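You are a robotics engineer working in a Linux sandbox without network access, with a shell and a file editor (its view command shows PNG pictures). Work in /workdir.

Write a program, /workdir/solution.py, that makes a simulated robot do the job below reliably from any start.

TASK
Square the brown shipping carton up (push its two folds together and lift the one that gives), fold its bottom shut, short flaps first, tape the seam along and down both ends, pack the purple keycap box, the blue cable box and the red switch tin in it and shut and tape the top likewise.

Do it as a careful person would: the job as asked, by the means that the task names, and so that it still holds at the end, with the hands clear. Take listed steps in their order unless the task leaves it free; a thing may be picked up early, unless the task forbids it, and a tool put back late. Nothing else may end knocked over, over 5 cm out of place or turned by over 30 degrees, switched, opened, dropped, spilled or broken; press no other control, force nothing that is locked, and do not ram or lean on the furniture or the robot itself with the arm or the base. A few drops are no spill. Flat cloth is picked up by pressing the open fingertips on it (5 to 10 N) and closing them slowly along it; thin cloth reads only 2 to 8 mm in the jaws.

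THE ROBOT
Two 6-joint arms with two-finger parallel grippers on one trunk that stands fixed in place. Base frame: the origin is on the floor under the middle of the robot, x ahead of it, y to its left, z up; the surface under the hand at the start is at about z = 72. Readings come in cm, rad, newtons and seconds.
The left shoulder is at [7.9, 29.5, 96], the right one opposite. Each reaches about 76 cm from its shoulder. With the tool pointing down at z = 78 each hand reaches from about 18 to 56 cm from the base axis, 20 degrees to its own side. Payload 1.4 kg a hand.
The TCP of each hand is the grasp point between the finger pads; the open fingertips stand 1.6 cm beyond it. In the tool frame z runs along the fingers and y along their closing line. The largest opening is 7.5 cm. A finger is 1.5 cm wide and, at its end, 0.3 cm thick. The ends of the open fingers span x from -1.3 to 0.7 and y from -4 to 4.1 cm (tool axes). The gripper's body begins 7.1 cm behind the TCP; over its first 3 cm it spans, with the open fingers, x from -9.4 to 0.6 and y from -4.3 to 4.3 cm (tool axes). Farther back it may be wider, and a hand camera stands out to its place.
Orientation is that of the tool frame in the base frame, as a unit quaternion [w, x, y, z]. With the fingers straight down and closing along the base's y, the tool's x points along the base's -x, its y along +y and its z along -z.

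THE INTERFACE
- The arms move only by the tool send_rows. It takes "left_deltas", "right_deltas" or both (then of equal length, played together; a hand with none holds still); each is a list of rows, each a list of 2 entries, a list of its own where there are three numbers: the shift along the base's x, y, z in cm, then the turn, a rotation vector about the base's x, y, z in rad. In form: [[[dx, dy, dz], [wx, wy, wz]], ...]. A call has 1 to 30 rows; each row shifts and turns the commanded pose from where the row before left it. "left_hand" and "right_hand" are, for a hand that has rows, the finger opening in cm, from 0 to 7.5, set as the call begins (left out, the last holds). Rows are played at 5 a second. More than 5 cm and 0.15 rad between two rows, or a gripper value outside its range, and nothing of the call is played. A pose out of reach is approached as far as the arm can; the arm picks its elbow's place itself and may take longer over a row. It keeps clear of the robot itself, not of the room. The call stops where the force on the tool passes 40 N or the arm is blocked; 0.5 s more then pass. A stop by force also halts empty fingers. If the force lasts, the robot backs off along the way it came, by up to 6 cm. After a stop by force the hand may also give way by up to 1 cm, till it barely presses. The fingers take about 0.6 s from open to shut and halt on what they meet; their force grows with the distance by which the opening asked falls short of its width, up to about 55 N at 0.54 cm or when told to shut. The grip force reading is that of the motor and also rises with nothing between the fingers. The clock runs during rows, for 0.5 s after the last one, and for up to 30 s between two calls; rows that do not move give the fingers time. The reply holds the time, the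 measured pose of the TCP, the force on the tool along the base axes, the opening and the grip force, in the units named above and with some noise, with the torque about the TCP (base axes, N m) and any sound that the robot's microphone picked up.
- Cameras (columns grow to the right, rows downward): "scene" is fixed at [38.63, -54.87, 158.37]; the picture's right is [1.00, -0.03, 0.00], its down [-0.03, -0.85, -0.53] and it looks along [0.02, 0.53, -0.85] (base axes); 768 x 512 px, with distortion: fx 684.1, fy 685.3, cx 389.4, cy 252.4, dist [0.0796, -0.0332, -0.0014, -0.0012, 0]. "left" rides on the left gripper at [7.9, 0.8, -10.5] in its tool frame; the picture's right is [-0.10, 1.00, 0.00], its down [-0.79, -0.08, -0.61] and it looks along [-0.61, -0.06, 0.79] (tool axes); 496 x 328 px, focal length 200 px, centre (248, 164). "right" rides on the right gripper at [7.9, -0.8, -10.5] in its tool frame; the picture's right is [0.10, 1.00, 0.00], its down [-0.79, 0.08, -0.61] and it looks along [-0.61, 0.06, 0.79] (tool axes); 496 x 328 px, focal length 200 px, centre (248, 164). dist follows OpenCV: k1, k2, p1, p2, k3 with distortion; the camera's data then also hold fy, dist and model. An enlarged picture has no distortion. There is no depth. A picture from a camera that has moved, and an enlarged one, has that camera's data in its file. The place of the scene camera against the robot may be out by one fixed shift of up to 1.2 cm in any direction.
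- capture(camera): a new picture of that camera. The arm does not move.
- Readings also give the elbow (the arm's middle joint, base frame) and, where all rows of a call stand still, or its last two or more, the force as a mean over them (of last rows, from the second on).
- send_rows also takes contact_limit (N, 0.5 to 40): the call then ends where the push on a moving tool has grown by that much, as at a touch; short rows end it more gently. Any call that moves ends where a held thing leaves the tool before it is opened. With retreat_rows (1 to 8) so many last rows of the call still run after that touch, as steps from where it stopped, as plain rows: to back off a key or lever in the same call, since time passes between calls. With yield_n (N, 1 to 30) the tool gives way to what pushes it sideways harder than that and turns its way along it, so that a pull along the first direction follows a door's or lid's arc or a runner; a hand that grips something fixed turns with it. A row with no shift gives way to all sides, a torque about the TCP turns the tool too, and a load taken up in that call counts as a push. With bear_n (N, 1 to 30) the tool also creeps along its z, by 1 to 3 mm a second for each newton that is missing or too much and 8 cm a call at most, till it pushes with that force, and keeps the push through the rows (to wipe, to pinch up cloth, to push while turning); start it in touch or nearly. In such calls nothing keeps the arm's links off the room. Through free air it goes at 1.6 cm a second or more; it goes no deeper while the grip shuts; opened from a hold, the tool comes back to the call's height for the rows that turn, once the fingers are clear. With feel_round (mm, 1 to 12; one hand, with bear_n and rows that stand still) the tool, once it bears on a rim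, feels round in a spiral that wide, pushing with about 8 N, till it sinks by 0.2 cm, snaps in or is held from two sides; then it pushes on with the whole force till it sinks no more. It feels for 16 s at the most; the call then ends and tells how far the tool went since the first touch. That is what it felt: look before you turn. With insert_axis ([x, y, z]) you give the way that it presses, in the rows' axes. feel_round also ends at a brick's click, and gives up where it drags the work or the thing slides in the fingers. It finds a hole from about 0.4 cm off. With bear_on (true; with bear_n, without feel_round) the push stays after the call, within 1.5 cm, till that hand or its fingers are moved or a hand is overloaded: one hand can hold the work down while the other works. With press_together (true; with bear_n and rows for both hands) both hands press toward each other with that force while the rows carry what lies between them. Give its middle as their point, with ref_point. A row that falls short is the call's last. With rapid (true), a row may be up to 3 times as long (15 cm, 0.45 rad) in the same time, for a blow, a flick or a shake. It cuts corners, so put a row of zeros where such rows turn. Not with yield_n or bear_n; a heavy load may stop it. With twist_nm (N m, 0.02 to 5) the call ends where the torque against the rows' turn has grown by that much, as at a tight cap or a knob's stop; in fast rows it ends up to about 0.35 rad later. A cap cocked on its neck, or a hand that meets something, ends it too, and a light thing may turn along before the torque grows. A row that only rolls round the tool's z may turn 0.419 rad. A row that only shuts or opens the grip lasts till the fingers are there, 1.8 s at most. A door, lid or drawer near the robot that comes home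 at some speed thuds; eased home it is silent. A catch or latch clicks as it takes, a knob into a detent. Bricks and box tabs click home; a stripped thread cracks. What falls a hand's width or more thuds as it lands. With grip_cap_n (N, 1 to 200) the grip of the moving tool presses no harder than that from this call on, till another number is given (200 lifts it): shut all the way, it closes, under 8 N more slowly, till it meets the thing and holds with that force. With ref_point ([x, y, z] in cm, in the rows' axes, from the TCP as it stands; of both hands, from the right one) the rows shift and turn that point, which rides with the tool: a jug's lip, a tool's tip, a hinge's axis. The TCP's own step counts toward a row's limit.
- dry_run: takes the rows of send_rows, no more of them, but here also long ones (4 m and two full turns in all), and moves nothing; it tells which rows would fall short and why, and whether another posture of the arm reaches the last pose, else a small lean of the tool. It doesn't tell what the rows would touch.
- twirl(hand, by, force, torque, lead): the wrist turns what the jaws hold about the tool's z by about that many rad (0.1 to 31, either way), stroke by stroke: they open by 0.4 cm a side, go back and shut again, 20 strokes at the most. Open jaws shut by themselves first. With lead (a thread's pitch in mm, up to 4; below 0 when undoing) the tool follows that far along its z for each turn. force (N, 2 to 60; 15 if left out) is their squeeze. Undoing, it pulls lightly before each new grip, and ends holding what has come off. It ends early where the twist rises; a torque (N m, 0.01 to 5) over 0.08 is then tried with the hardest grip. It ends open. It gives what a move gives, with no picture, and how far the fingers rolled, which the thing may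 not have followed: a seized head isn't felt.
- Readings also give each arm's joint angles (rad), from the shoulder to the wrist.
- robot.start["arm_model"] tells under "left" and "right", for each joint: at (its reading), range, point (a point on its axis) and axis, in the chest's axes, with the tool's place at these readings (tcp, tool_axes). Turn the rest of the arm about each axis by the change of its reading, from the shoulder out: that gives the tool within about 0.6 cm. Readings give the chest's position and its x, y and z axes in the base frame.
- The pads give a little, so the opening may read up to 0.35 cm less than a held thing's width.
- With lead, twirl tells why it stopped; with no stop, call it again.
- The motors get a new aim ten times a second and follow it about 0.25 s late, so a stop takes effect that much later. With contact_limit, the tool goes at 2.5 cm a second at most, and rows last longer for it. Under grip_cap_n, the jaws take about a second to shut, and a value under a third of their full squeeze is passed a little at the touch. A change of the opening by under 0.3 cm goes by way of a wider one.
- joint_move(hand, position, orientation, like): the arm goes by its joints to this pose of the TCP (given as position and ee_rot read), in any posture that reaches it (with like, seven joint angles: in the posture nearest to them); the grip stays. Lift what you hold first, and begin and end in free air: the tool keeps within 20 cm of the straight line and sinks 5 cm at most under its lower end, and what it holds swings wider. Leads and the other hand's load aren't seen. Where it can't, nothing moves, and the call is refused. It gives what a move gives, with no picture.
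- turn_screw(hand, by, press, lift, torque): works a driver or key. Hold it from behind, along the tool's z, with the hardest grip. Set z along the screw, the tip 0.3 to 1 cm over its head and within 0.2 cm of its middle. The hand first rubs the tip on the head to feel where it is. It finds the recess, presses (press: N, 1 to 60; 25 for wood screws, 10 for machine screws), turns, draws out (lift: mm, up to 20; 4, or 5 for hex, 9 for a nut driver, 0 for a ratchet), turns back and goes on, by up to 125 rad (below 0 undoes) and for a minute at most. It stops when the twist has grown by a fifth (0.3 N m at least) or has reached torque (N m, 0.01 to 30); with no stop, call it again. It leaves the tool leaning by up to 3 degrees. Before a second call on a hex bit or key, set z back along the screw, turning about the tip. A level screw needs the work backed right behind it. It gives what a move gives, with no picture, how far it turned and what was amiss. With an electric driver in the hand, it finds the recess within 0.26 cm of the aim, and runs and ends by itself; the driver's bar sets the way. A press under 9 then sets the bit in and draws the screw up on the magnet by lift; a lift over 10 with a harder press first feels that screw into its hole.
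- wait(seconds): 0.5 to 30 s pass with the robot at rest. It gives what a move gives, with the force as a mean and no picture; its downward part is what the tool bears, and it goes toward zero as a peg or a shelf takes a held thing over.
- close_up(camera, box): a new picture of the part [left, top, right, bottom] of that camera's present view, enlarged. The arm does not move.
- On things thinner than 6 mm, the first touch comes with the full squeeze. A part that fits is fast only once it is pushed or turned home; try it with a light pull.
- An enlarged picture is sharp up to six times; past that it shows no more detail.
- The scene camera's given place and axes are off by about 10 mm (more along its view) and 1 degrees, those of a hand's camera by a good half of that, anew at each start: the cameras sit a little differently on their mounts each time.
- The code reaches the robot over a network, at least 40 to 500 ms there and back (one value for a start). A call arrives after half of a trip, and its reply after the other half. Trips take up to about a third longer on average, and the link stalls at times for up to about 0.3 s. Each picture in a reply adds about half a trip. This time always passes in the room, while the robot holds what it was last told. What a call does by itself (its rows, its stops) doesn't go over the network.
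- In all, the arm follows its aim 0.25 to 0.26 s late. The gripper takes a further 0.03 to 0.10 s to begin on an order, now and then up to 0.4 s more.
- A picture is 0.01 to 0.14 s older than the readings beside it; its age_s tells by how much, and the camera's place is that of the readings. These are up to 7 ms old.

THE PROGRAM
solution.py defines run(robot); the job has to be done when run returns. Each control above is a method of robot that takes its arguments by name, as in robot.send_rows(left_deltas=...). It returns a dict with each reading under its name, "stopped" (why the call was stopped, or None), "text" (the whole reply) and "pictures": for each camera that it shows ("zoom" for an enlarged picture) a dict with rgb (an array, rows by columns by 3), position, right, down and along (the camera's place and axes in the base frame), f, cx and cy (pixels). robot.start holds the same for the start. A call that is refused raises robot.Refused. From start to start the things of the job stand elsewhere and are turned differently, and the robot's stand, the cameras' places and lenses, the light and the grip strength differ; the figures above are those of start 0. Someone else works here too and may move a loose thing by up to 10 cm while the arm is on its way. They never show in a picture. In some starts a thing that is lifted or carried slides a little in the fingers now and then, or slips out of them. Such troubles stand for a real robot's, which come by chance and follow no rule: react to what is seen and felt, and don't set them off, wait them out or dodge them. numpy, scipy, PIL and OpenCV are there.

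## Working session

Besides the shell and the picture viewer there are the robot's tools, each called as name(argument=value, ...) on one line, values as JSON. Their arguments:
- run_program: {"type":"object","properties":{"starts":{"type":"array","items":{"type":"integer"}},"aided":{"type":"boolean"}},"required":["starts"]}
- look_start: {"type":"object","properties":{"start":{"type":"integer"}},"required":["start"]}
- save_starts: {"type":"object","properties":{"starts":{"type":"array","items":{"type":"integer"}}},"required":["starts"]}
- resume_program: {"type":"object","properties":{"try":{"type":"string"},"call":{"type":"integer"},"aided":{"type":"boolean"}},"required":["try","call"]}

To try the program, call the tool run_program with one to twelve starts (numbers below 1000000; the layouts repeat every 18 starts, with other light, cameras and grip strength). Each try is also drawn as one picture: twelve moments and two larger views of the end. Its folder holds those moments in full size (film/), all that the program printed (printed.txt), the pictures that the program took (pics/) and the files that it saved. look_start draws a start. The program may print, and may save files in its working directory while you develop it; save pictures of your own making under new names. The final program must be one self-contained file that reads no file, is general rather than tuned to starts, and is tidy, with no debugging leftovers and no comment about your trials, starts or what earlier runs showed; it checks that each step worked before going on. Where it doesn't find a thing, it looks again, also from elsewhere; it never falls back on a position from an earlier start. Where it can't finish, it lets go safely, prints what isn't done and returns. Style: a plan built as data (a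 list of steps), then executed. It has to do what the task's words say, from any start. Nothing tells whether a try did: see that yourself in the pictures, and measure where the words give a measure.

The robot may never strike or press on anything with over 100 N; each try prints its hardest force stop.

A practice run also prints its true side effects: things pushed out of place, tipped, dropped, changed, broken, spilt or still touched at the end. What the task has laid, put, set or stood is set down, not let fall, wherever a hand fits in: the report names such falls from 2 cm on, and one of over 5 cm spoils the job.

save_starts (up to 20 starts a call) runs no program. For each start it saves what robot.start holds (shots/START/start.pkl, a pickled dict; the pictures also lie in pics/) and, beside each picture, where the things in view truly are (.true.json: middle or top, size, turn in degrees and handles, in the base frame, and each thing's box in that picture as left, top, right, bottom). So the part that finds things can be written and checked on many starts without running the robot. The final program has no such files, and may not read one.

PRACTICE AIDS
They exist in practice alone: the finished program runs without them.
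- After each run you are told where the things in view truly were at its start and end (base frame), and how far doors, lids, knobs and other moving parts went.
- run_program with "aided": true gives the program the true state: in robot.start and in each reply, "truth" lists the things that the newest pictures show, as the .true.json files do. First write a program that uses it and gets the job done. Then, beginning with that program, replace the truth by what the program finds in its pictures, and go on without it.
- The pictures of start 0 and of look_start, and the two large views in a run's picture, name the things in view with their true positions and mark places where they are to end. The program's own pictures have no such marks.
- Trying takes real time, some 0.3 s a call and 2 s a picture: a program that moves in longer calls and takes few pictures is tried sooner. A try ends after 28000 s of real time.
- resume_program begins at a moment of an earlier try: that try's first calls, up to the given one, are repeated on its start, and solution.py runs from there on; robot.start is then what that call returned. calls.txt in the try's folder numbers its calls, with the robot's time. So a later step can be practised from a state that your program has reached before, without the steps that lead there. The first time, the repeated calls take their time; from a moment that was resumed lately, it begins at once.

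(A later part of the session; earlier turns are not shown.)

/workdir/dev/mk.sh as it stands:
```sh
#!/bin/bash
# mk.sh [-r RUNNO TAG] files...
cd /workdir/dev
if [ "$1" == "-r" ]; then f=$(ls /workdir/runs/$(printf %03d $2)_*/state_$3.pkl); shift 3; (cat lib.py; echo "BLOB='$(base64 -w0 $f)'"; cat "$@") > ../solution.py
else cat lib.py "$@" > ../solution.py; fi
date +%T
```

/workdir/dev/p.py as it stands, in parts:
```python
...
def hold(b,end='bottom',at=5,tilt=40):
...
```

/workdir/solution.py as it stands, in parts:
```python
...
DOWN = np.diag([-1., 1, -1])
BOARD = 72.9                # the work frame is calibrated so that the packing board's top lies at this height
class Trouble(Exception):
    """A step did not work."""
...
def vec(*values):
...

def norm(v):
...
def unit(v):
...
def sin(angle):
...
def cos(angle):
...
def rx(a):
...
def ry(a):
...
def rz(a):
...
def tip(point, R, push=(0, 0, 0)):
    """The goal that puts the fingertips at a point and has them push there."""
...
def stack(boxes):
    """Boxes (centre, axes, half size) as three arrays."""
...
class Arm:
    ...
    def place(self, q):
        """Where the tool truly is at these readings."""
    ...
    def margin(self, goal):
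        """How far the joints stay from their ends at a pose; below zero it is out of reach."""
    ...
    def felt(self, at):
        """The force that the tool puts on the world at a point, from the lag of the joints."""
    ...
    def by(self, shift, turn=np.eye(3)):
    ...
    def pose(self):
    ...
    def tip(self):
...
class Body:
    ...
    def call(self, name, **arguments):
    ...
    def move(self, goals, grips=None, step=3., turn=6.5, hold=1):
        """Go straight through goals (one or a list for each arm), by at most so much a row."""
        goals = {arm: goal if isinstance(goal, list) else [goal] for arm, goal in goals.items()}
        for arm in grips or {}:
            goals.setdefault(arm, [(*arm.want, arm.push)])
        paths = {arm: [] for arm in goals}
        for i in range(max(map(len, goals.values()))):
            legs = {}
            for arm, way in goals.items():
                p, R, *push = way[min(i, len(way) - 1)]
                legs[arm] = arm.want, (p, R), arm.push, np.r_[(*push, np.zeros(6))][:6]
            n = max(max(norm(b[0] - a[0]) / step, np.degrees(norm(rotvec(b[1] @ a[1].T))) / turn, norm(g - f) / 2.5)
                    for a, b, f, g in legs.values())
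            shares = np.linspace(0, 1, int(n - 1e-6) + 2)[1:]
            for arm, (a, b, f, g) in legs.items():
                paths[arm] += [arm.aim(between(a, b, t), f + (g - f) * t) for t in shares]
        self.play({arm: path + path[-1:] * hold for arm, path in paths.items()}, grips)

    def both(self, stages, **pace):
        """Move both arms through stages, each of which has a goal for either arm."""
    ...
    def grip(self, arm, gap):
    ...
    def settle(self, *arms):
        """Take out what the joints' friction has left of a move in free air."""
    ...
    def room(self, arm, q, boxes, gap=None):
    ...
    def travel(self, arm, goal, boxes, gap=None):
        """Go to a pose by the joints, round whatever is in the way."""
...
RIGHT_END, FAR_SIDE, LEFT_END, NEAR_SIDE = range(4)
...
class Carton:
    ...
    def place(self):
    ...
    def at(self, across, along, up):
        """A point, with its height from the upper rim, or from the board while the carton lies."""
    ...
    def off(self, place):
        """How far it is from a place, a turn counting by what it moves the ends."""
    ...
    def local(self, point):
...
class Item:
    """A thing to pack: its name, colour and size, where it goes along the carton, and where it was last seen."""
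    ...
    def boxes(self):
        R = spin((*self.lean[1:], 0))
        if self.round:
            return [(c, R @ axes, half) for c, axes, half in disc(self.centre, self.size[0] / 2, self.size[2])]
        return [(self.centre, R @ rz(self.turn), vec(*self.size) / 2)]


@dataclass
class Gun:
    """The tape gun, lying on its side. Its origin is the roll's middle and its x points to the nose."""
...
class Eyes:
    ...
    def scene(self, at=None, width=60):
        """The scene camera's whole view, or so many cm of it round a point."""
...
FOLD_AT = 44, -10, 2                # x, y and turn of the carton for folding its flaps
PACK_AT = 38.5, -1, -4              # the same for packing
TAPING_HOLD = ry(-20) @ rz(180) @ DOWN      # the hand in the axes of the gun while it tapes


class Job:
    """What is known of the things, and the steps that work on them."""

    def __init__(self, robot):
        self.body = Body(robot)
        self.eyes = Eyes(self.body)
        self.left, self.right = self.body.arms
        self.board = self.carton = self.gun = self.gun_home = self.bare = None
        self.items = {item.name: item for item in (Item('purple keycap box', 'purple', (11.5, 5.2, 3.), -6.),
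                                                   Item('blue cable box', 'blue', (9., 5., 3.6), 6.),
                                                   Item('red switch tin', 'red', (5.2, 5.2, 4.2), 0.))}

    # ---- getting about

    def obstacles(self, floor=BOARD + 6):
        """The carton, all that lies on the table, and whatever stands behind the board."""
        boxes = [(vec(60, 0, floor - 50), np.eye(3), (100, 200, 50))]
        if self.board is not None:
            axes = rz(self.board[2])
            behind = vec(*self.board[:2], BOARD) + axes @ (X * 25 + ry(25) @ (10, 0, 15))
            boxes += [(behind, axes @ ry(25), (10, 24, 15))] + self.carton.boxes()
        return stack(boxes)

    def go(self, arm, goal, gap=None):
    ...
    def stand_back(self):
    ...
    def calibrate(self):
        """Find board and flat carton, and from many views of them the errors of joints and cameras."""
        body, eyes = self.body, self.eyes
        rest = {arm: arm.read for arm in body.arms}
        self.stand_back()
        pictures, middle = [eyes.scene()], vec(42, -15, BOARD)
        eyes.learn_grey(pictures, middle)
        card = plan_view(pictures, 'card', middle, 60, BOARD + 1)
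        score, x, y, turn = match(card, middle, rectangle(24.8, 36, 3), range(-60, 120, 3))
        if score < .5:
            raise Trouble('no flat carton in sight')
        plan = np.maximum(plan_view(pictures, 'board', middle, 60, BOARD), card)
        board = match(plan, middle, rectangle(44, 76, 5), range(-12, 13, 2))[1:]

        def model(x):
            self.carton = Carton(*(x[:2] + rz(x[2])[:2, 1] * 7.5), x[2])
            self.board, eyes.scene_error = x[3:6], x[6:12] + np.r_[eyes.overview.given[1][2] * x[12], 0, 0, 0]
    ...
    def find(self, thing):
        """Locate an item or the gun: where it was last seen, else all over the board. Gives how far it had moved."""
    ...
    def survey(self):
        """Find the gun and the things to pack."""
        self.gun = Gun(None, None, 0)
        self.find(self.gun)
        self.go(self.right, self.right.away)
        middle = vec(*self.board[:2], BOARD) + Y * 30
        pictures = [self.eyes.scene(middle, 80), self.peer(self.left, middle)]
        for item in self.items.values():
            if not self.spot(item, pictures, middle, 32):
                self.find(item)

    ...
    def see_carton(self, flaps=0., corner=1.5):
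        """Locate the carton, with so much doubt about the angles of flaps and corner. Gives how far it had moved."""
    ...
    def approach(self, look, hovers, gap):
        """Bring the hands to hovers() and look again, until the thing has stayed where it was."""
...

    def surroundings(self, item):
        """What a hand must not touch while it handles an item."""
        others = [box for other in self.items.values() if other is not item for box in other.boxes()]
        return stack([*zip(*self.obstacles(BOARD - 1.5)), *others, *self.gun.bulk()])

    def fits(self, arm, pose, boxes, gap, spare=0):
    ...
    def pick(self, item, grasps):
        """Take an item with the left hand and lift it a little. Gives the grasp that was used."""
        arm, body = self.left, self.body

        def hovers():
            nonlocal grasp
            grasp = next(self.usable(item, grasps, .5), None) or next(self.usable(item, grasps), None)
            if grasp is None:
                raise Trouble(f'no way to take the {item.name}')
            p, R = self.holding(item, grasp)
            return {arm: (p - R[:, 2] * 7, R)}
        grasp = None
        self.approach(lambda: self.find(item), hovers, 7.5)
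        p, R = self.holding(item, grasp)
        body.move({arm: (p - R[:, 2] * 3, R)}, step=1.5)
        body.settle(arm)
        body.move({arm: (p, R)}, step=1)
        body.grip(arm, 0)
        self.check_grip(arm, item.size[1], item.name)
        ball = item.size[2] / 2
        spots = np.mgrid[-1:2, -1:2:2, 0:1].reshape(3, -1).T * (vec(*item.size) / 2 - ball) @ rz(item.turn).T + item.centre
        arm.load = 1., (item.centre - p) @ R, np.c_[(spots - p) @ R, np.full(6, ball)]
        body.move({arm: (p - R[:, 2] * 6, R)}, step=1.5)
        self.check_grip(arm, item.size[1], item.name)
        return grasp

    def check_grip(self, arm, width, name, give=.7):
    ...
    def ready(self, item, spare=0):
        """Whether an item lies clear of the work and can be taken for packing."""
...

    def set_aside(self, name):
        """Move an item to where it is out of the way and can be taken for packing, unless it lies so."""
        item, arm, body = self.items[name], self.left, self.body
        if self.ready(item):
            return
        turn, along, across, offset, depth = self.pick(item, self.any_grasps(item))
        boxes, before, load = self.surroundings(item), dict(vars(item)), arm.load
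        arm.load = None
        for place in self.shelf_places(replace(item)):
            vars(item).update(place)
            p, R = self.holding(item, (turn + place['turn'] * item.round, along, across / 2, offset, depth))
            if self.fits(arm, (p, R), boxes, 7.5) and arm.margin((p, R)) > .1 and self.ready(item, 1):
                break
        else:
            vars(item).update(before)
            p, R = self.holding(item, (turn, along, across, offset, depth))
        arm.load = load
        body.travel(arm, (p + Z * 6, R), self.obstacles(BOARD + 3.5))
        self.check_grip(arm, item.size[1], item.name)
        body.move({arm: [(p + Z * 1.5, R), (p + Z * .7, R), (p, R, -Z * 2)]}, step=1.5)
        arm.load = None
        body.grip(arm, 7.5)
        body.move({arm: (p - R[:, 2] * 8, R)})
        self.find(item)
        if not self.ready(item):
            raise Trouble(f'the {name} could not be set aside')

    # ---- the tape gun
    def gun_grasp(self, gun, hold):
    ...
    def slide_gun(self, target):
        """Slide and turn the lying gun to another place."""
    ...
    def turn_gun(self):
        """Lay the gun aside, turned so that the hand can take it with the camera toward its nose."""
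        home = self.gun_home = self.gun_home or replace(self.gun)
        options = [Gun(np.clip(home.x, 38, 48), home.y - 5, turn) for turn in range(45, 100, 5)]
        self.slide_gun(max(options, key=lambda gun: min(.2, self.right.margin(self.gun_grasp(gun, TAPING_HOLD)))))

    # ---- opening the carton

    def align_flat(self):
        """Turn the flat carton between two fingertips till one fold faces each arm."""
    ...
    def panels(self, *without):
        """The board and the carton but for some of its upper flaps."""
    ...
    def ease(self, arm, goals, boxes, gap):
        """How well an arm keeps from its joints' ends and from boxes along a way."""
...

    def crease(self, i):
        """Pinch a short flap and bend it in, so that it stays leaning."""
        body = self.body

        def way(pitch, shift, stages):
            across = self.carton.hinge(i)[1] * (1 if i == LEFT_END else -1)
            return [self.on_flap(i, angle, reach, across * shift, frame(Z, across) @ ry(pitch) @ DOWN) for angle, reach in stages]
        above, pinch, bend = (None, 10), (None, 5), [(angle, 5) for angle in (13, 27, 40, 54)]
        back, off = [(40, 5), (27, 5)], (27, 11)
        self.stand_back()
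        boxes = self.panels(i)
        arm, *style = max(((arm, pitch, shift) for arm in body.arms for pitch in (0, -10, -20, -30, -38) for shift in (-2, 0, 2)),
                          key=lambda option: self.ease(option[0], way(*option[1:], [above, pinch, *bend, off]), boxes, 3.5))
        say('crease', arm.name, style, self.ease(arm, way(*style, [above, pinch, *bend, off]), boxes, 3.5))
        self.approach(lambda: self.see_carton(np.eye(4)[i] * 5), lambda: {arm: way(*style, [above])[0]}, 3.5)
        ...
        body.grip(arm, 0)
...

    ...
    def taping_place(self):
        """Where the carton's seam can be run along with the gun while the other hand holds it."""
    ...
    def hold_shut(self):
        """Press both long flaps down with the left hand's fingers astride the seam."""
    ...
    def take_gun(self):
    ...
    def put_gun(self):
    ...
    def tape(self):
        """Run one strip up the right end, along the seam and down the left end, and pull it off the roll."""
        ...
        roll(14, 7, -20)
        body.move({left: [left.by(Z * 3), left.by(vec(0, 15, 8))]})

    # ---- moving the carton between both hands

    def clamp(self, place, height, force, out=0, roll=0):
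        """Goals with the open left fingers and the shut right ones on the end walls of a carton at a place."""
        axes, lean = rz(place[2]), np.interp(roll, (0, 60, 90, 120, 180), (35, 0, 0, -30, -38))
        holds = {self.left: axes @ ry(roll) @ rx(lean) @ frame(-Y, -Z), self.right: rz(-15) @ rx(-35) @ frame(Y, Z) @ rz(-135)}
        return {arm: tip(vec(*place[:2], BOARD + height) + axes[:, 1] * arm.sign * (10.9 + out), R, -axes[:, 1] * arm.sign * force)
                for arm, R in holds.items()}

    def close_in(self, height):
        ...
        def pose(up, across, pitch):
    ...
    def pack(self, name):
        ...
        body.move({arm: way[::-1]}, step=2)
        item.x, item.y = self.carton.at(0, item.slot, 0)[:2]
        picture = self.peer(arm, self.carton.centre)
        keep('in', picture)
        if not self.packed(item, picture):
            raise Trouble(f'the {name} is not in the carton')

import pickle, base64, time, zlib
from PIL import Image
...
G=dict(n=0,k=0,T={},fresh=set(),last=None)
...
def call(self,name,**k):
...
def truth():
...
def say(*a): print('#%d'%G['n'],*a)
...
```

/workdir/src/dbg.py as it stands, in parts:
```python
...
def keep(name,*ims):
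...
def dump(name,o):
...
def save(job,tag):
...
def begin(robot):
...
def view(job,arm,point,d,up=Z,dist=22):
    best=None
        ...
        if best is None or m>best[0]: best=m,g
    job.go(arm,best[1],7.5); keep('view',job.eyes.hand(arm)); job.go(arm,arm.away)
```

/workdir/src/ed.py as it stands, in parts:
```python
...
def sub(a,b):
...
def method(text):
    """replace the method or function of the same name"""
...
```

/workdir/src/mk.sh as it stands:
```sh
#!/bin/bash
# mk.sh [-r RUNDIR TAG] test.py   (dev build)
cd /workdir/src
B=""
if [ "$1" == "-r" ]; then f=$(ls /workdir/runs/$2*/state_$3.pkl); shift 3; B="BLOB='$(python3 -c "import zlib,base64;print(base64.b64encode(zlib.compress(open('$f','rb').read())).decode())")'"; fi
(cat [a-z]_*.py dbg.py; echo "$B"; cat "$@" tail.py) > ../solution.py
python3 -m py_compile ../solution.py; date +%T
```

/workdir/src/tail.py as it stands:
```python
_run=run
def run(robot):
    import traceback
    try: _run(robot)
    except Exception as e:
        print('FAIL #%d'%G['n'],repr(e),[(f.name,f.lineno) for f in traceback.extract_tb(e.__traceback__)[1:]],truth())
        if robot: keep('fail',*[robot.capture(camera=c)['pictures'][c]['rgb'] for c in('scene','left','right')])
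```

```bash
cd /workdir/src; cat > /tmp/e.py <<'EOF'
from ed import *
method('''
    def square(self):
        """Push the two folds together, lift the right one, and fold the tube past square so that it stays open."""
        body, left, right = self.body, self.left, self.right

        def stop(up, lean=35, push=(0, 0, 0)):
            axes = self.carton.axes
            return tip(self.carton.at(0, 11.5, up), axes @ rx(-lean) @ DOWN, axes @ push)

        def pusher(out, up, push=(0, 0, 0)):
            axes = self.carton.axes
            return tip(self.carton.at(0, -26 - out, up), axes @ DOWN, axes @ push)

        def lifter(angle, force):
            spoke = vec(0, -cos(angle), sin(angle))
            fold = vec(0, -10.6, .3) + spoke * 15.4
            R = carton.axes @ ry(-min(angle, 90) / 3) @ rx(-min(angle, 100) / 3.6) @ DOWN
            push = carton.axes @ unit(unit(fold - (0, 11.5, 0)) * .8 + spoke * .2) * -force
            return tip(carton.at(*fold) + R[:, 2] * min(2, 1 + angle / 40) - R[:, 1] * .6 + push * .08, R, push)

        def swing(*arc):
            body.both([{left: stop(low, 35 + angle / 6, (0, -.8 * lifter(angle, force)[2][1], -2)),
                        right: lifter(angle, force)} for angle, force in arc], step=.7)
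            say(arc[-1], norm(left.tip - right.tip), carton.local(left.tip), truth()[:40])
        self.align_flat()
        self.approach(self.see_carton, lambda: {left: stop(8), right: pusher(1.5, 8)}, 0)
        carton = self.carton
        body.move({left: stop(1.8), right: pusher(1.5, 1.8)}, step=2)
        body.settle(left, right)
        body.move({left: stop(0, push=-Z * 3), right: pusher(1.5, 0, -Z * 3)}, step=1)
        low, floor = carton.local(left.tip)[2], carton.local(right.tip)[2]
        say('touch', low, floor)
        body.move({left: stop(low, push=-Z * 3), right: [pusher(1.5, floor + .25), pusher(0, floor + .2, Y * 4)]}, step=.5)
        for force in 10, 18, 23, 28, 31:
            body.move({left: stop(low, push=(0, -.8 * force, -4)),
                       right: pusher(-1.6, floor + (.3 if force == 10 else 1.2), Y * force)}, step=.5, hold=2)
            say(force, carton.local(left.tip), carton.local(right.tip), right.felt(right.tip), G['r'].get('right_wrist_force'), truth()[:40])
        swing((10, force - 3), (15, 16), (20, 13), (30, 10), (45, 7))
        if norm(left.tip - right.tip) > 35.2:
            swing((30, 7), (15, 7), (5, 7), (5, 0))
            raise Trouble('the folds did not give')
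        swing((65, 5), (90, 3.5), (105, 3))
        body.move({left: left.by(vec(0, 12, 14))})
        body.move({right: [lifter(angle, 3) for angle in (112, 120, 127, 133)]}, step=.8)
        body.call('wait', seconds=15)
        say(truth())
        body.move({right: [lifter(angle, 0) for angle in (125, 115, 105, 97, 90, 82)]}, step=.8)
        body.move({right: right.by(vec(0, -2.5, 4))}, step=1)
        carton.corner = 92
        self.see_carton(corner=8)
        if abs(self.carton.corner - 90) > 20:
            raise Trouble('the carton did not open')
''')
EOF
PYTHONPATH=. python3 /tmp/e.py; grep -n "for force in" -B8 -A12 ../runs/045_start0/solution.py | head -80; grep -n -A14 "touch" ../runs/045_start0/printed.txt | head -40; nproc; free -g
```

```text
1282-        self.approach(self.see_carton, lambda: {left: stop(8), right: pusher(1.5, 8)}, 0)
1283-        carton = self.carton
1284-        body.move({left: stop(1.8), right: pusher(1.5, 1.8)}, step=2)
1285-        body.settle(left, right)
1286-        body.move({left: stop(.3, push=-Z * 3), right: pusher(1.5, 0, -Z * 3)}, step=1)
1287-        low, floor = carton.local(left.tip)[2], carton.local(right.tip)[2]
1288-        say('touch', low, floor)
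1289-        body.move({left: stop(low, push=-Z * 3), right: [pusher(1.5, floor + .25), pusher(0, floor + .2, Y * 4)]}, step=.5)
1290:        for force in 10, 18, 23, 28, 32:
1291-            body.move({left: stop(low, push=(0, -.8 * force, -4)),
1292-                       right: pusher(-1.6, floor + (.3 if force == 10 else 1.2), Y * force)}, step=.5, hold=2)
1293-            span = carton.local(left.tip)[1] - carton.local(right.tip)[1]
1294-            say(force, span.round(2), carton.local(left.tip), carton.local(right.tip), right.felt(right.tip), truth()[:40])
1295-            if G['T']['c back wall']['now'] < 175:
1296-                break
1297-
1298-        def lifter(angle, force):
1299-            spoke = vec(0, -cos(angle), sin(angle))
1300-            fold = vec(0, -10.6, .3) + spoke * 15.4
1301-            R = carton.axes @ ry(-min(angle, 90) / 3) @ rx(-min(angle, 100) / 3.6) @ DOWN
1302-            push = carton.axes @ unit(unit(fold - (0, 11.5, 0)) * .8 + spoke * .2) * -force
9:#94 touch -0.22279231946977518 -0.31246879802623084
10-#96 10 35.97 [ 0.1 11.3 -0.2] [ -0.4 -24.7  -0.3] [-0.1 10.7  0.1] T [43.  -9.8 73.5] 3 t0 w178 b 0 0 0 0 t
11-#97 18 35.53 [ 0.3 11.4 -0.2] [ -0.7 -24.1   0.6] [-0.1 17.8  2.7] T [43.  -9.5 73.9] 2 t1 w178 b 0 0 0 0 t
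12-#98 23 35.26 [ 0.4 11.4 -0.1] [ -0.8 -23.9   0.8] [-0.2 22.5  1.9] T [43.  -9.4 74.1] 2 t2 w178 b 0 0 0 0 t
13-#99 28 34.98 [ 0.4 11.3 -0.1] [ -0.9 -23.7   0.8] [-0.3 27.2  1.5] T [43.  -9.3 74. ] 2 t0 w174 b 0 0 0 0 t
14-#101 T [42.5 -0.7 80.8] 3 t1 w79 b 0 0 0 0 t 0? 0 0 0
15-#104 T [42.2  3.4 78.7] 4 t0 w45 b 0 0 0 0 t 0? 0 0 0
16-#108 see [42.2 -2.2 80.8] 3 w90 [-1. -1.  0.  1.] 0.81 141 T [42.5 -1.6 80.8] 4 t0 w88 b 0 0 0 0 t 0 0 0 0
17-#108 SAVED e 2s
18-#112 see [42.2 -2.1 80.9] 3 w88 [-1. -1.  0.  1.] 0.87 269 T [42.5 -1.6 80.8] 4 t0 w88 b 0 0 0 0 t 0? 0 0 0
19-#115 pinch 0.28 T [54.1 -0.9 85.4] 3 t37 w94 b 0 -3 0 0 t 0 0 0 3
20-#117 70 T [41.  -7.1 86.6] 7 t71 w119 b 0 5 0 0 t 0 0 0 6
21-#123 see [46.2 -8.8 85.3] 3 w93 [ 0.  0. -0. -3.] 0.29 208 T [46.5 -5.3 85.3] 7 t90 w109 b 0 1 0 0 t 0 0 0 1
22-#126 see [46.1 -5.6 85.2] 6 w110 [-1.  0. -1.  1.] 0.78 370 T [46.5 -5.3 85.3] 7 t90 w109 b 0 1 0 0 t 0 0 0 1
23-#126 SAVED f 3s
2
               total        used        free      shared  buff/cache   available
Mem:               3           0           3           0           0           3
Swap:              0           0           0
```

```bash
cd /workdir/src; cat > m_plan.py <<'EOF'
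    # ---- after a step has failed

    def let_go(self):
        """Take the push off both hands, back them out of the work and lay down what they hold."""
        body = self.body
        body.move({arm: arm.pose for arm in body.arms})
        for arm in body.arms:
            if arm.gap < 1.2:
                arm.load = None
            if self.body.room(arm, arm.q, self.obstacles()) < 2:
                body.move({}, {} if arm.load else {arm: max(arm.gap, 3)}, hold=3)
                body.move({arm: self.way_out(arm)}, step=1.5)
        if self.right.load:
            self.put_gun()
        if self.left.load:
            self.put_down(*self.taken_from)
        self.stand_back()

    def way_out(self, arm):
        """Short steps that take a hand ever farther from what is round it."""
        boxes, way = self.obstacles(BOARD), [arm.want]
        shifts = [unit(shift) * 2 for shift in np.mgrid[-1:2, -1:2, 0:2].reshape(3, -1).T if shift.any()]
        for _ in range(5):
            p, R = way[-1]
            way.append(max(((p + shift, R) for shift in [-R[:, 2] * 2, *shifts]),
                           key=lambda pose: min(self.ease(arm, [pose], boxes, None), 3) - (pose[0] - p) @ R[:, 2] / 3))
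        return way[1:]


# ---------------------------------------------------------------- the plan

def closing(side):
    return [(f'bend the left short flap of the {side} in', Job.crease, LEFT_END),
            (f'bend the right short flap of the {side} in', Job.crease, RIGHT_END),
            (f'fold the short flaps of the {side} shut', Job.fold_ends),
            (f'fold the far long flap of the {side}', Job.fold_side, FAR_SIDE),
            (f'fold the near long flap of the {side}', Job.fold_side, NEAR_SIDE),
            (f'tape the {side}', Job.seal)]


PLAN = [('find the flat carton', Job.calibrate),
        ('find the tape gun and the things to pack', Job.survey),
        ('make room on the board', Job.make_room),
        ('lay the tape gun ready', Job.turn_gun),
        ('square the carton up', Job.square),
        ('stand the carton bottom up', Job.stand),
        ('true the corners', Job.carry_by_ends, FOLD_AT),
        *closing('bottom'),
        ('turn the carton over', Job.turn_over),
        *[(f'pack the {item.name}', Job.pack, item.name) for item in ITEMS],
        *closing('top'),
        ('put the tape gun back', Job.return_gun),
        ('take the hands away', Job.stand_back)]


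def attempt(job, name, action, *arguments):
    """Do one step, with up to three tries. Tells whether it worked."""
    failures = Trouble, job.body.robot.Refused
    for _ in range(3):
        try:
            action(job, *arguments)
            return True
        except failures as trouble:
            print(f'Could not {name}: {trouble}')
            DEBUG_TROUBLE(job)
        for _ in range(3):
            try:
                job.let_go()
                break
            except failures as trouble:
                print(f'Could not let go: {trouble}')
    return False


def run(robot):
    job = Job(robot)
    for done, step in enumerate(PLAN):
        if not attempt(job, *step):
            print('Not done:', '; '.join(name for name, *_ in PLAN[done:]))
            return
    print('The carton is packed and taped.')
EOF
cat > /tmp/e.py <<'EOF'
from ed import *
sub('''        self.board = self.carton = self.gun = self.gun_home = self.bare = None
        self.items = {item.name: item for item in (Item('purple keycap box', 'purple', (11.5, 5.2, 3.), -6.),
                                                   Item('blue cable box', 'blue', (9., 5., 3.6), 6.),
                                                   Item('red switch tin', 'red', (5.2, 5.2, 4.2), 0.))}
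''','''        self.board = self.carton = self.gun_home = self.bare = self.taken_from = None
        self.gun = Gun(None, None, 0)
        self.items = {item.name: replace(item) for item in ITEMS}
''')
sub('''TAPING_HOLD = ry(-20) @ rz(180) @ DOWN      # the hand in the axes of the gun while it tapes
''','''TAPING_HOLD = ry(-20) @ rz(180) @ DOWN      # the hand in the axes of the gun while it tapes
ITEMS = (Item('purple keycap box', 'purple', (11.5, 5.2, 3.), -6.),
         Item('blue cable box', 'blue', (9., 5., 3.6), 6.),
         Item('red switch tin', 'red', (5.2, 5.2, 4.2), 0.))
''')
sub('''        self.gun = Gun(None, None, 0)
        self.find(self.gun)
''','''        self.find(self.gun)
''')
sub('''(10, 24, 15))] + self.carton.boxes()
        return stack(boxes)''','''(10, 24, 15))] + self.carton.boxes()
        things = [thing for thing in (self.gun, *self.items.values()) if thing.x is not None and thing is not but]
        return stack(boxes + [box for thing in things for box in thing.bulk()])''')
sub('def obstacles(self, floor=BOARD + 6):','def obstacles(self, floor=BOARD + 6, but=None):')
sub('''        return [(self.centre, R @ rz(self.turn), vec(*self.size) / 2)]
''','''        return [(self.centre, R @ rz(self.turn), vec(*self.size) / 2)]

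    bulk = boxes
''')
method('''
    def surroundings(self, item):
        """What a hand must not touch while it handles an item."""
        return self.obstacles(BOARD - 1.5, item)
''')
sub('''        body.move({arm: (p - R[:, 2] * 6, R)}, step=1.5)
        self.check_grip(arm, item.size[1], item.name)
        return grasp
''','''        self.taken_from = p, R
        body.move({arm: (p - R[:, 2] * 6, R)}, step=1.5)
        self.check_grip(arm, item.size[1], item.name)
        return grasp

    def put_down(self, p, R):
        """Set down what the left hand holds, with the hand at this pose."""
        arm, body = self.left, self.body
        body.travel(arm, (p + Z * 6, R), self.obstacles(BOARD + 3.5))
        body.move({arm: [(p + Z * 1.5, R), (p + Z * .7, R), (p, R, -Z * 2)]}, step=1.5)
        arm.load = None
        body.grip(arm, 7.5)
        body.move({arm: (p - R[:, 2] * 8, R)})
''')
sub('''        body.travel(arm, (p + Z * 6, R), self.obstacles(BOARD + 3.5))
        self.check_grip(arm, item.size[1], item.name)
        body.move({arm: [(p + Z * 1.5, R), (p + Z * .7, R), (p, R, -Z * 2)]}, step=1.5)
        arm.load = None
        body.grip(arm, 7.5)
        body.move({arm: (p - R[:, 2] * 8, R)})
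        self.find(item)
        if not self.ready(item):
            raise Trouble(f'the {name} could not be set aside')
''','''        self.put_down(p, R)
        self.find(item)

    def make_room(self):
        """Set the things to pack aside, the nearest first."""
        for item in sorted(self.items.values(), key=lambda item: item.x):
            if not self.ready(item):
                self.set_aside(item)
        for item in self.items.values():
            if not self.ready(item):
                raise Trouble(f'the {item.name} could not be set aside')
        self.stand_back()
''')
sub('''    def set_aside(self, name):
        """Move an item to where it is out of the way and can be taken for packing, unless it lies so."""
        item, arm, body = self.items[name], self.left, self.body
        if self.ready(item):
            return
''','''    def set_aside(self, item):
        """Move an item to where it is out of the way and can be taken for packing."""
        arm = self.left
''')
sub('''        self.slide_gun(max(options, key=lambda gun: min(.2, self.right.margin(self.gun_grasp(gun, TAPING_HOLD)))))
''','''        self.slide_gun(max(options, key=lambda gun: min(.2, self.right.margin(self.gun_grasp(gun, TAPING_HOLD)))))

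    def return_gun(self):
        self.slide_gun(self.gun_home)
''')
sub('''    def crease(self, i):
''','''    def have_at(self, place):
        """See that the carton stands at a place."""
        self.see_carton(5)
        if self.carton.off(place) > 3.5:
            loose = self.carton.stance == 'standing' and self.carton.flaps[[LEFT_END, RIGHT_END]].min() < 20
            (self.carry_by_ends if loose else self.slide_carton)(place)

    def crease(self, i):
''')
sub('''        self.stand_back()
        boxes = self.panels(i)
        arm, *style = max(((arm, pitch, shift) for arm in body.arms for pitch in (0, -10, -20, -30, -38) for shift in (-2, 0, 2)),
                          key=lambda option: self.ease(option[0], way(*option[1:], [above, pinch, *bend, off]), boxes, 3.5))
''','''        self.have_at(FOLD_AT)
        self.go(self.left, self.left.away)
        boxes = self.panels(i)
        style = max(((pitch, shift) for pitch in (0, -10, -20, -30, -38) for shift in (-2, 0, 2)),
                    key=lambda option: self.ease(arm, way(*option, [above, pinch, *bend, off]), boxes, 3.5))
''')
sub('''        """Pinch a short flap and bend it in, so that it stays leaning."""
        body = self.body
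''','''        """Pinch a short flap and bend it in, so that it stays leaning."""
        body, arm = self.body, self.right
''')
sub('''        body.move({left: [left.by(Z * 3), left.by(vec(0, 15, 8))]})
''','''        body.move({left: [left.by(Z * 3), left.by(vec(0, 15, 8))]})

    def seal(self):
        """Tape the flaps shut and look whether the strip lies on the seam and on both ends."""
        self.have_at(self.taping_place())
        self.take_gun()
        self.hold_shut()
        self.tape()
        self.put_gun()
        DEBUG_TAPE(self)
''')
sub('''        self.go(self.right, self.right.away)
        depth = self.pick(''','''        self.have_at(PACK_AT)
        self.go(self.right, self.right.away)
        if not self.ready(item):
            self.set_aside(item)
        depth = self.pick(''')
sub('''            raise Trouble(f'the {name} is not in the carton')
''','''            raise Trouble(f'the {name} is not in the carton')
        del self.items[name]
''')
sub('''        item.x, item.y = self.carton.at(0, item.slot, 0)[:2]
''','')
sub('''        for arm in grips or {}:
            goals.setdefault(arm, [(*arm.want, arm.push)])
''','''        for arm in grips or {}:
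            goals.setdefault(arm, [(*arm.want, arm.push)])
''')
sub('''                body.move({}, {} if arm.load else {arm: max(arm.gap, 3)}, hold=3)
''','''                body.grip(arm, 0 if arm.load else np.clip(arm.gap, 3, 7.5))
''')
EOF
PYTHONPATH=. python3 /tmp/e.py
cat >> dbg.py <<'EOF'
def DEBUG_TAPE(job):
    job.stand_back(); job.see_carton(3); c=job.carton
    out=[job.eyes.scene(c.at(0,-2,-3),40)]
    out.append(view(job,job.left,c.at(0,10.5,-3),c.axes@(0,1,.9))); out.append(view(job,job.right,c.at(0,-10.5,-3),c.axes@(-.7,-.7,.7)))
    keep('tape',out[0]); dump('tape%d.pkl'%G['n'],(c,[(p.camera,p.rgb,p.f,p.centre,p.pose,p.free.astype('uint8'),job.eyes.grey[p.camera]) for p in out]))
def DEBUG_TROUBLE(job):
    import traceback,sys
    e=sys.exc_info()[1]; G.setdefault('tr',[]).append('#%d %s %s'%(G['n'],str(e)[:90],[(f.name,f.lineno) for f in traceback.extract_tb(e.__traceback__)[1:4]]))
    say('TROUBLE',G['tr'][-1],truth()); keep('fail%d'%G['n'],job.eyes.scene(vec(42,-10,BOARD),90),*map(job.eyes.hand,job.body.arms))
    if len(G['tr'])>=G.get('max',5): raise RuntimeError('too many troubles')
def steps(robot,first=0,last=99):
    import builtins,io
    log=open('log.txt','w'); real=builtins.print
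    globals()['print']=lambda *a,**k:real(*a,file=log,flush=True)
    marks=[]
    try:
        job=G['job']=begin(robot)
        for i,step in list(enumerate(PLAN))[first:last+1]:
            say('STEP',i,step[0])
            if not attempt(job,*step): real('GAVE UP',i,step[0]); break
            save(job,str(i)); marks.append('%d:%d'%(i,G['n']))
    finally:
        globals()['print']=real; real(*marks[-2:],'clock',G['r'].get('clock'),truth()); [real(t) for t in G.get('tr',[])]
EOF
sed -i "s/    job.go(arm,best\[1\],7.5); keep('view',job.eyes.hand(arm)); job.go(arm,arm.away)/    job.go(arm,best[1],7.5); p=job.eyes.hand(arm); keep('tape',p); job.go(arm,arm.away); return p/" dbg.py
cat > t1.py <<'EOF'
def run(robot): steps(robot)
EOF
./mk.sh t1.py; cd /tmp; timeout 300 python3 /workdir/src/fake.py 1; cat /tmp/log.txt | tail; cd /workdir/src; python3 - <<'EOF'
import runpy
M=runpy.run_path('/workdir/solution.py')
for i,s in enumerate(M['PLAN']): print(i,s[0])
EOF
```

```text
04:57:20
GAVE UP 2 make room on the board
0:37 1:44 clock 0.0 
#51 the purple keycap box is not in the hand [('make_room', 1229), ('set_aside', 1210), ('pick', 1165)]
#66 the purple keycap box is not in the hand [('make_room', 1229), ('set_aside', 1210), ('pick', 1165)]
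#81 the purple keycap box is not in the hand [('make_room', 1229), ('set_aside', 1210), ('pick', 1165)]
#37 STEP 1 find the tape gun and the things to pack
#44 spot red  [48.9 24.1 67.6 -0.5 -1.  -0.6] 0.69 36 None None
#44 SAVED 1 8s
#44 STEP 2 make room on the board
Could not make room on the board: the purple keycap box is not in the hand
#51 TROUBLE #51 the purple keycap box is not in the hand [('make_room', 1229), ('set_aside', 1210), ('pick', 1165)] 
Could not make room on the board: the purple keycap box is not in the hand
#66 TROUBLE #66 the purple keycap box is not in the hand [('make_room', 1229), ('set_aside', 1210), ('pick', 1165)] 
Could not make room on the board: the purple keycap box is not in the hand
#81 TROUBLE #81 the purple keycap box is not in the hand [('make_room', 1229), ('set_aside', 1210), ('pick', 1165)] 
0 find the flat carton
1 find the tape gun and the things to pack
2 make room on the board
3 lay the tape gun ready
4 square the carton up
5 stand the carton bottom up
6 true the corners
7 bend the left short flap of the bottom in
8 bend the right short flap of the bottom in
9 fold the short flaps of the bottom shut
10 fold the far long flap of the bottom
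11 fold the near long flap of the bottom
12 tape the bottom
13 turn the carton over
14 pack the purple keycap box
15 pack the blue cable box
16 pack the red switch tin
17 bend the left short flap of the top in
18 bend the right short flap of the top in
19 fold the short flaps of the top shut
20 fold the far long flap of the top
21 fold the near long flap of the top
22 tape the top
23 put the tape gun back
24 take the hands away
```

```bash
cd /workdir/src; echo "def run(robot): G['max']=3; steps(robot,0,6)" > t1.py; ./mk.sh t1.py
```

```text
04:57:34
```

run_program(starts=[1,2,3,4,5,6,7,8,9,10,11,12], aided=true)

```text
start 1: the program ran to its end; ended at 261 s after 153 calls; force stops 0; side effects: oc work board is still touched; order carton is still touched; order carton back is still touched; picture: runs/056_start1/film.png
truly, at the start (base frame, cm): brown shipping carton middle [32.3, -9.1, 73.1], turned -92.0 degrees; purple keycap box middle [34.6, 15.6, 74.4], turned 166.0 degrees; brown shipping carton inside top [28.1, -8.9, 80.7], turned -92.0 degrees; blue cable box middle [49.7, 6.5, 74.7], turned -175.0 degrees; red switch tin middle [48.9, 23.9, 74.7], turned 150.0 degrees; brown shipping carton back wall middle [31.7, -24.1, 74.0], turned to 178.0 degrees (shut 90.0, open 0.0); packing board middle [37.0, -15.3, 72.4], turned -92.0 degrees; brown shipping carton back top flap middle [40.4, -24.4, 74.0], turned to 0.0 degrees (shut 90.0, open 0.0); brown shipping carton right wall middle [31.6, -27.1, 73.3], turned to 2.0 degrees (shut 90.0, open 0.0); brown shipping carton front top flap middle [40.9, -9.4, 73.1], turned to 0.0 degrees (shut 90.0, open 0.0); brown shipping carton left wall middle [32.4, -6.1, 73.7], turned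 to 2.0 degrees (shut 90.0, open 0.0); brown shipping carton back bottom flap middle [23.1, -23.7, 74.0], turned to 0.0 degrees (shut 90.0, open 0.0); brown shipping carton left top flap middle [40.6, -6.4, 73.7], turned to 0.0 degrees (shut 90.0, open 0.0); brown shipping carton right bottom flap middle [23.4, -26.8, 73.3], turned to -0.0 degrees (shut 90.0, open 0.0); brown shipping carton front bottom flap middle [23.7, -8.8, 73.1], turned to 0.0 degrees (shut 90.0, open 0.0); brown shipping carton left bottom flap middle [24.2, -5.8, 73.7], turned to 0.0 degrees (shut 90.0, open 0.0)
truly, at the end (base frame, cm): brown shipping carton middle [33.1, -6.2, 73.1], turned -93.0 degrees; purple keycap box middle [25.6, 30.8, 73.5], turned 90.0 degrees; brown shipping carton inside top [28.9, -5.9, 80.8], turned -93.0 degrees; blue cable box middle [52.2, 33.2, 73.8], turned 180.0 degrees; red switch tin middle [48.9, 23.9, 74.7], turned 150.0 degrees; brown shipping carton right wall middle [32.0, -24.1, 74.0], turned to 6.0 degrees (shut 90.0, open 0.0); brown shipping carton left wall middle [33.3, -3.1, 74.3], turned to 6.0 degrees (shut 90.0, open 0.0); brown shipping carton back wall middle [32.2, -21.1, 75.1], turned to 174.0 degrees (shut 90.0, open 0.0); brown shipping carton right bottom flap middle [23.8, -23.6, 74.0], turned to 0.3 degrees (shut 90.0, open 0.0); brown shipping carton right top flap middle [40.3, -24.6, 74.0], turned to 0.1 degrees (shut 90.0, open 0.0); brown shipping carton left top flap middle [41.5, -3.6, 74.3], turned to 0.2 degrees (shut 90.0, open 0.0); brown shipping carton left bottom flap middle [25.1, -2.6, 74.3], turned to 0.3 degrees (shut 90.0, open 0.0); brown shipping carton back bottom flap middle [23.6, -20.5, 75.1], turned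 to 0.1 degrees (shut 90.0, open 0.0); brown shipping carton back top flap middle [40.8, -21.6, 75.1], turned to 0.1 degrees (shut 90.0, open 0.0); brown shipping carton front bottom flap middle [24.5, -5.7, 73.1], turned to 0.0 degrees (shut 90.0, open 0.0); red tape gun middle [36.7, -50.1, 75.8], turned 43.0 degrees
truly, parts that move: brown shipping carton back wall turns from 90 (shut) to 0 (open) degrees: 178 at the start, 173.3 to 178 on the way, 174 at the end; brown shipping carton back top flap turns from 90 (shut) to 0 (open) degrees: 0 at the start, 0 to 0.1 on the way, 0.1 at the end; brown shipping carton right wall turns from 90 (shut) to 0 (open) degrees: 2 at the start, 2 to 6.7 on the way, 6 at the end; brown shipping carton front top flap turns from 90 (shut) to 0 (open) degrees: 0 at the start, 0 to 0.1 on the way, 0.1 at the end; brown shipping carton left wall turns from 90 (shut) to 0 (open) degrees: 2 at the start, 2 to 6.7 on the way, 6 at the end; brown shipping carton back bottom flap turns from 90 (shut) to 0 (open) degrees: 0 at the start, 0 to 0.1 on the way, 0.1 at the end; brown shipping carton left top flap turns from 90 (shut) to 0 (open) degrees: 0 at the start, 0 to 0.2 on the way, 0.2 at the end; brown shipping carton right bottom flap turns from 90 (shut) to 0 (open) degrees: -0 at the start, -0 to 0.4 on the way, 0.3 at the end
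2:74 3:86 clock None T [ 32.7 -13.7  74.1] -3 t0 w174 b 0 0 0 0 t 0 0 0 0
#99 stopped in row 5 (right hand): the arm was blocked; the commanded pose is now the measured [('square', 1344), ('move', 344), ('play', 314)]
#123 stopped in row 4 (right hand): the arm was blocked; the commanded pose is now the measured [('square', 1344), ('move', 344), ('play', 314)]
#147 stopped in row 4 (right hand): the arm was blocked; the commanded pose is now the measured [('square', 1344), ('move', 344), ('play', 314)]
FAIL #150 RuntimeError('too many troubles') [('run', 1930), ('steps', 1925), ('attempt', 1819), ('DEBUG_TROUBLE', 1915)] T [ 32.7 -13.7  74.1] -3 t0 w174 b 0 0 0 0 t 0 0 0 0

start 2: the program ran to its end; ended at 353 s after 182 calls; force stops 0; side effects: oc keycaps broken; oc work board is still touched; order carton is still touched; order carton back is still touched; picture: runs/056_start2/film.png
truly, at the start (base frame, cm): brown shipping carton middle [45.0, -8.3, 73.1], turned -93.0 degrees; purple keycap box middle [39.6, 21.6, 74.4], turned -46.0 degrees; brown shipping carton inside top [40.8, -8.1, 80.7], turned -93.0 degrees; blue cable box middle [66.3, 14.8, 74.7], turned -93.0 degrees; red switch tin middle [58.4, 8.2, 75.0], turned -68.0 degrees; folded purple t-shirt middle [39.5, 59.9, 75.1], turned -89.0 degrees; folded purple t-shirt middle [39.2, 60.2, 73.0], turned -91.0 degrees; brown shipping carton front bottom flap middle [36.4, -7.8, 73.1], turned to 0.0 degrees (shut 90.0, open 0.0); brown shipping carton left bottom flap middle [36.9, -4.9, 73.7], turned to 0.0 degrees (shut 90.0, open 0.0); brown shipping carton back bottom flap middle [35.6, -22.8, 74.0], turned to 0.0 degrees (shut 90.0, open 0.0); brown shipping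 carton left wall middle [45.1, -5.2, 73.7], turned to 2.0 degrees (shut 90.0, open 0.0); brown shipping carton back wall middle [44.3, -23.2, 74.0], turned to 178.0 degrees (shut 90.0, open 0.0); packing board middle [47.6, -15.9, 72.4], turned -93.0 degrees; brown shipping carton left top flap middle [53.4, -5.6, 73.7], turned to 0.0 degrees (shut 90.0, open 0.0); brown shipping carton front top flap middle [53.6, -8.7, 73.1], turned to 0.0 degrees (shut 90.0, open 0.0); brown shipping carton back top flap middle [52.9, -23.6, 74.0], turned to 0.0 degrees (shut 90.0, open 0.0)
truly, at the end (base frame, cm): brown shipping carton middle [45.3, 0.3, 73.1], turned -92.0 degrees; purple keycap box middle [52.2, 27.9, 73.5], turned -1.0 degrees; brown shipping carton inside top [41.1, 0.5, 80.7], turned -92.0 degrees; blue cable box middle [25.5, 28.4, 73.8], turned -91.0 degrees; red switch tin middle [51.6, 37.1, 74.1], turned -68.0 degrees; brown shipping carton right wall middle [44.5, -17.7, 73.7], turned to 4.4 degrees (shut 90.0, open 0.0); brown shipping carton left wall middle [45.4, 3.4, 74.0], turned to 4.4 degrees (shut 90.0, open 0.0); packing board middle [47.6, -15.9, 72.4], turned -93.0 degrees; brown shipping carton back wall middle [44.7, -14.6, 74.6], turned to 175.6 degrees (shut 90.0, open 0.0); brown shipping carton right bottom flap middle [36.3, -17.3, 73.7], turned to 0.3 degrees (shut 90.0, open 0.0); brown shipping carton left bottom flap middle [37.1, 3.7, 74.0], turned to 0.3 degrees (shut 90.0, open 0.0); brown shipping carton left top flap middle [53.6, 3.0, 74.0], turned to 0.2 degrees (shut 90.0, open 0.0); brown shipping carton back bottom flap middle [36.0, -14.3, 74.6], turned to 0.1 degrees (shut 90.0, open 0.0); brown shipping carton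 back top flap middle [53.3, -15.0, 74.6], turned to 0.1 degrees (shut 90.0, open 0.0); brown shipping carton front bottom flap middle [36.6, 0.7, 73.1], turned to 0.1 degrees (shut 90.0, open 0.0); brown shipping carton front top flap middle [53.9, 0.0, 73.1], turned to 0.2 degrees (shut 90.0, open 0.0)
truly, parts that move: brown shipping carton front bottom flap turns from 90 (shut) to 0 (open) degrees: 0 at the start, 0 to 0.1 on the way, 0.1 at the end; brown shipping carton left bottom flap turns from 90 (shut) to 0 (open) degrees: 0 at the start, 0 to 0.3 on the way, 0.3 at the end; brown shipping carton back bottom flap turns from 90 (shut) to 0 (open) degrees: 0 at the start, 0 to 0.1 on the way, 0.1 at the end; brown shipping carton left wall turns from 90 (shut) to 0 (open) degrees: 2 at the start, 2 to 6 on the way, 4.4 at the end; brown shipping carton back wall turns from 90 (shut) to 0 (open) degrees: 178 at the start, 174 to 178 on the way, 175.6 at the end; brown shipping carton left top flap turns from 90 (shut) to 0 (open) degrees: 0 at the start, 0 to 0.2 on the way, 0.2 at the end; brown shipping carton front top flap turns from 90 (shut) to 0 (open) degrees: 0 at the start, 0 to 0.2 on the way, 0.2 at the end; brown shipping carton back top flap turns from 90 (shut) to 0 (open) degrees: 0 at the start, 0 to 0.1 on the way, 0.1 at the end
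2:92 3:104 clock None T [45.  -7.1 73.8] -2 t0 w175 b 0 0 0 0 t 0? 0 0 0
#118 stopped in row 4 (right hand): the arm was blocked; the commanded pose is now the measured [('square', 1344), ('move', 344), ('play', 314)]
#147 stopped in row 4 (right hand): the arm was blocked; the commanded pose is now the measured [('square', 1344), ('move', 344), ('play', 314)]
#176 stopped in row 4 (right hand): the arm was blocked; the commanded pose is now the measured [('square', 1344), ('move', 344), ('play', 314)]
FAIL #179 RuntimeError('too many troubles') [('run', 1930), ('steps', 1925), ('attempt', 1819), ('DEBUG_TROUBLE', 1915)] T [45.  -7.1 73.8] -2 t0 w175 b 0 0 0 0 t 0? 0 0 0

start 3: the program ran to its end; ended at 315 s after 170 calls; force stops 1, the hardest at 40 N; side effects: none; picture: runs/056_start3/film.png
truly, at the start (base frame, cm): purple keycap box middle [36.8, 5.3, 74.4], turned 102.0 degrees; brown shipping carton inside top [42.8, -19.1, 80.7], turned -87.0 degrees; blue cable box middle [47.7, -1.8, 74.7], turned -39.0 degrees; red switch tin middle [61.6, 2.9, 75.0], turned 13.0 degrees; brown shipping carton front bottom flap middle [38.4, -19.4, 73.1], turned to 0.0 degrees (shut 90.0, open 0.0); brown shipping carton left bottom flap middle [38.6, -16.3, 73.7], turned to 0.0 degrees (shut 90.0, open 0.0); brown shipping carton back bottom flap middle [39.2, -34.3, 74.0], turned to 0.0 degrees (shut 90.0, open 0.0); brown shipping carton right bottom flap middle [39.8, -37.3, 73.3], turned to -0.0 degrees (shut 90.0, open 0.0); brown shipping carton left wall middle [46.9, -15.9, 73.7], turned to 2.0 degrees (shut 90.0, open 0.0); packing board middle [48.0, -25.4, 72.4], turned -91.0 degrees; brown shipping carton back wall middle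 [47.8, -33.9, 74.0], turned to 178.0 degrees (shut 90.0, open 0.0); brown shipping carton right wall middle [48.0, -36.9, 73.3], turned to 2.0 degrees (shut 90.0, open 0.0); brown shipping carton left top flap middle [55.1, -15.5, 73.7], turned to 0.0 degrees (shut 90.0, open 0.0); brown shipping carton front top flap middle [55.7, -18.4, 73.1], turned to 0.0 degrees (shut 90.0, open 0.0); brown shipping carton back top flap middle [56.4, -33.4, 74.0], turned to 0.0 degrees (shut 90.0, open 0.0); brown shipping carton right top flap middle [56.2, -36.4, 73.3], turned to -0.0 degrees (shut 90.0, open 0.0)
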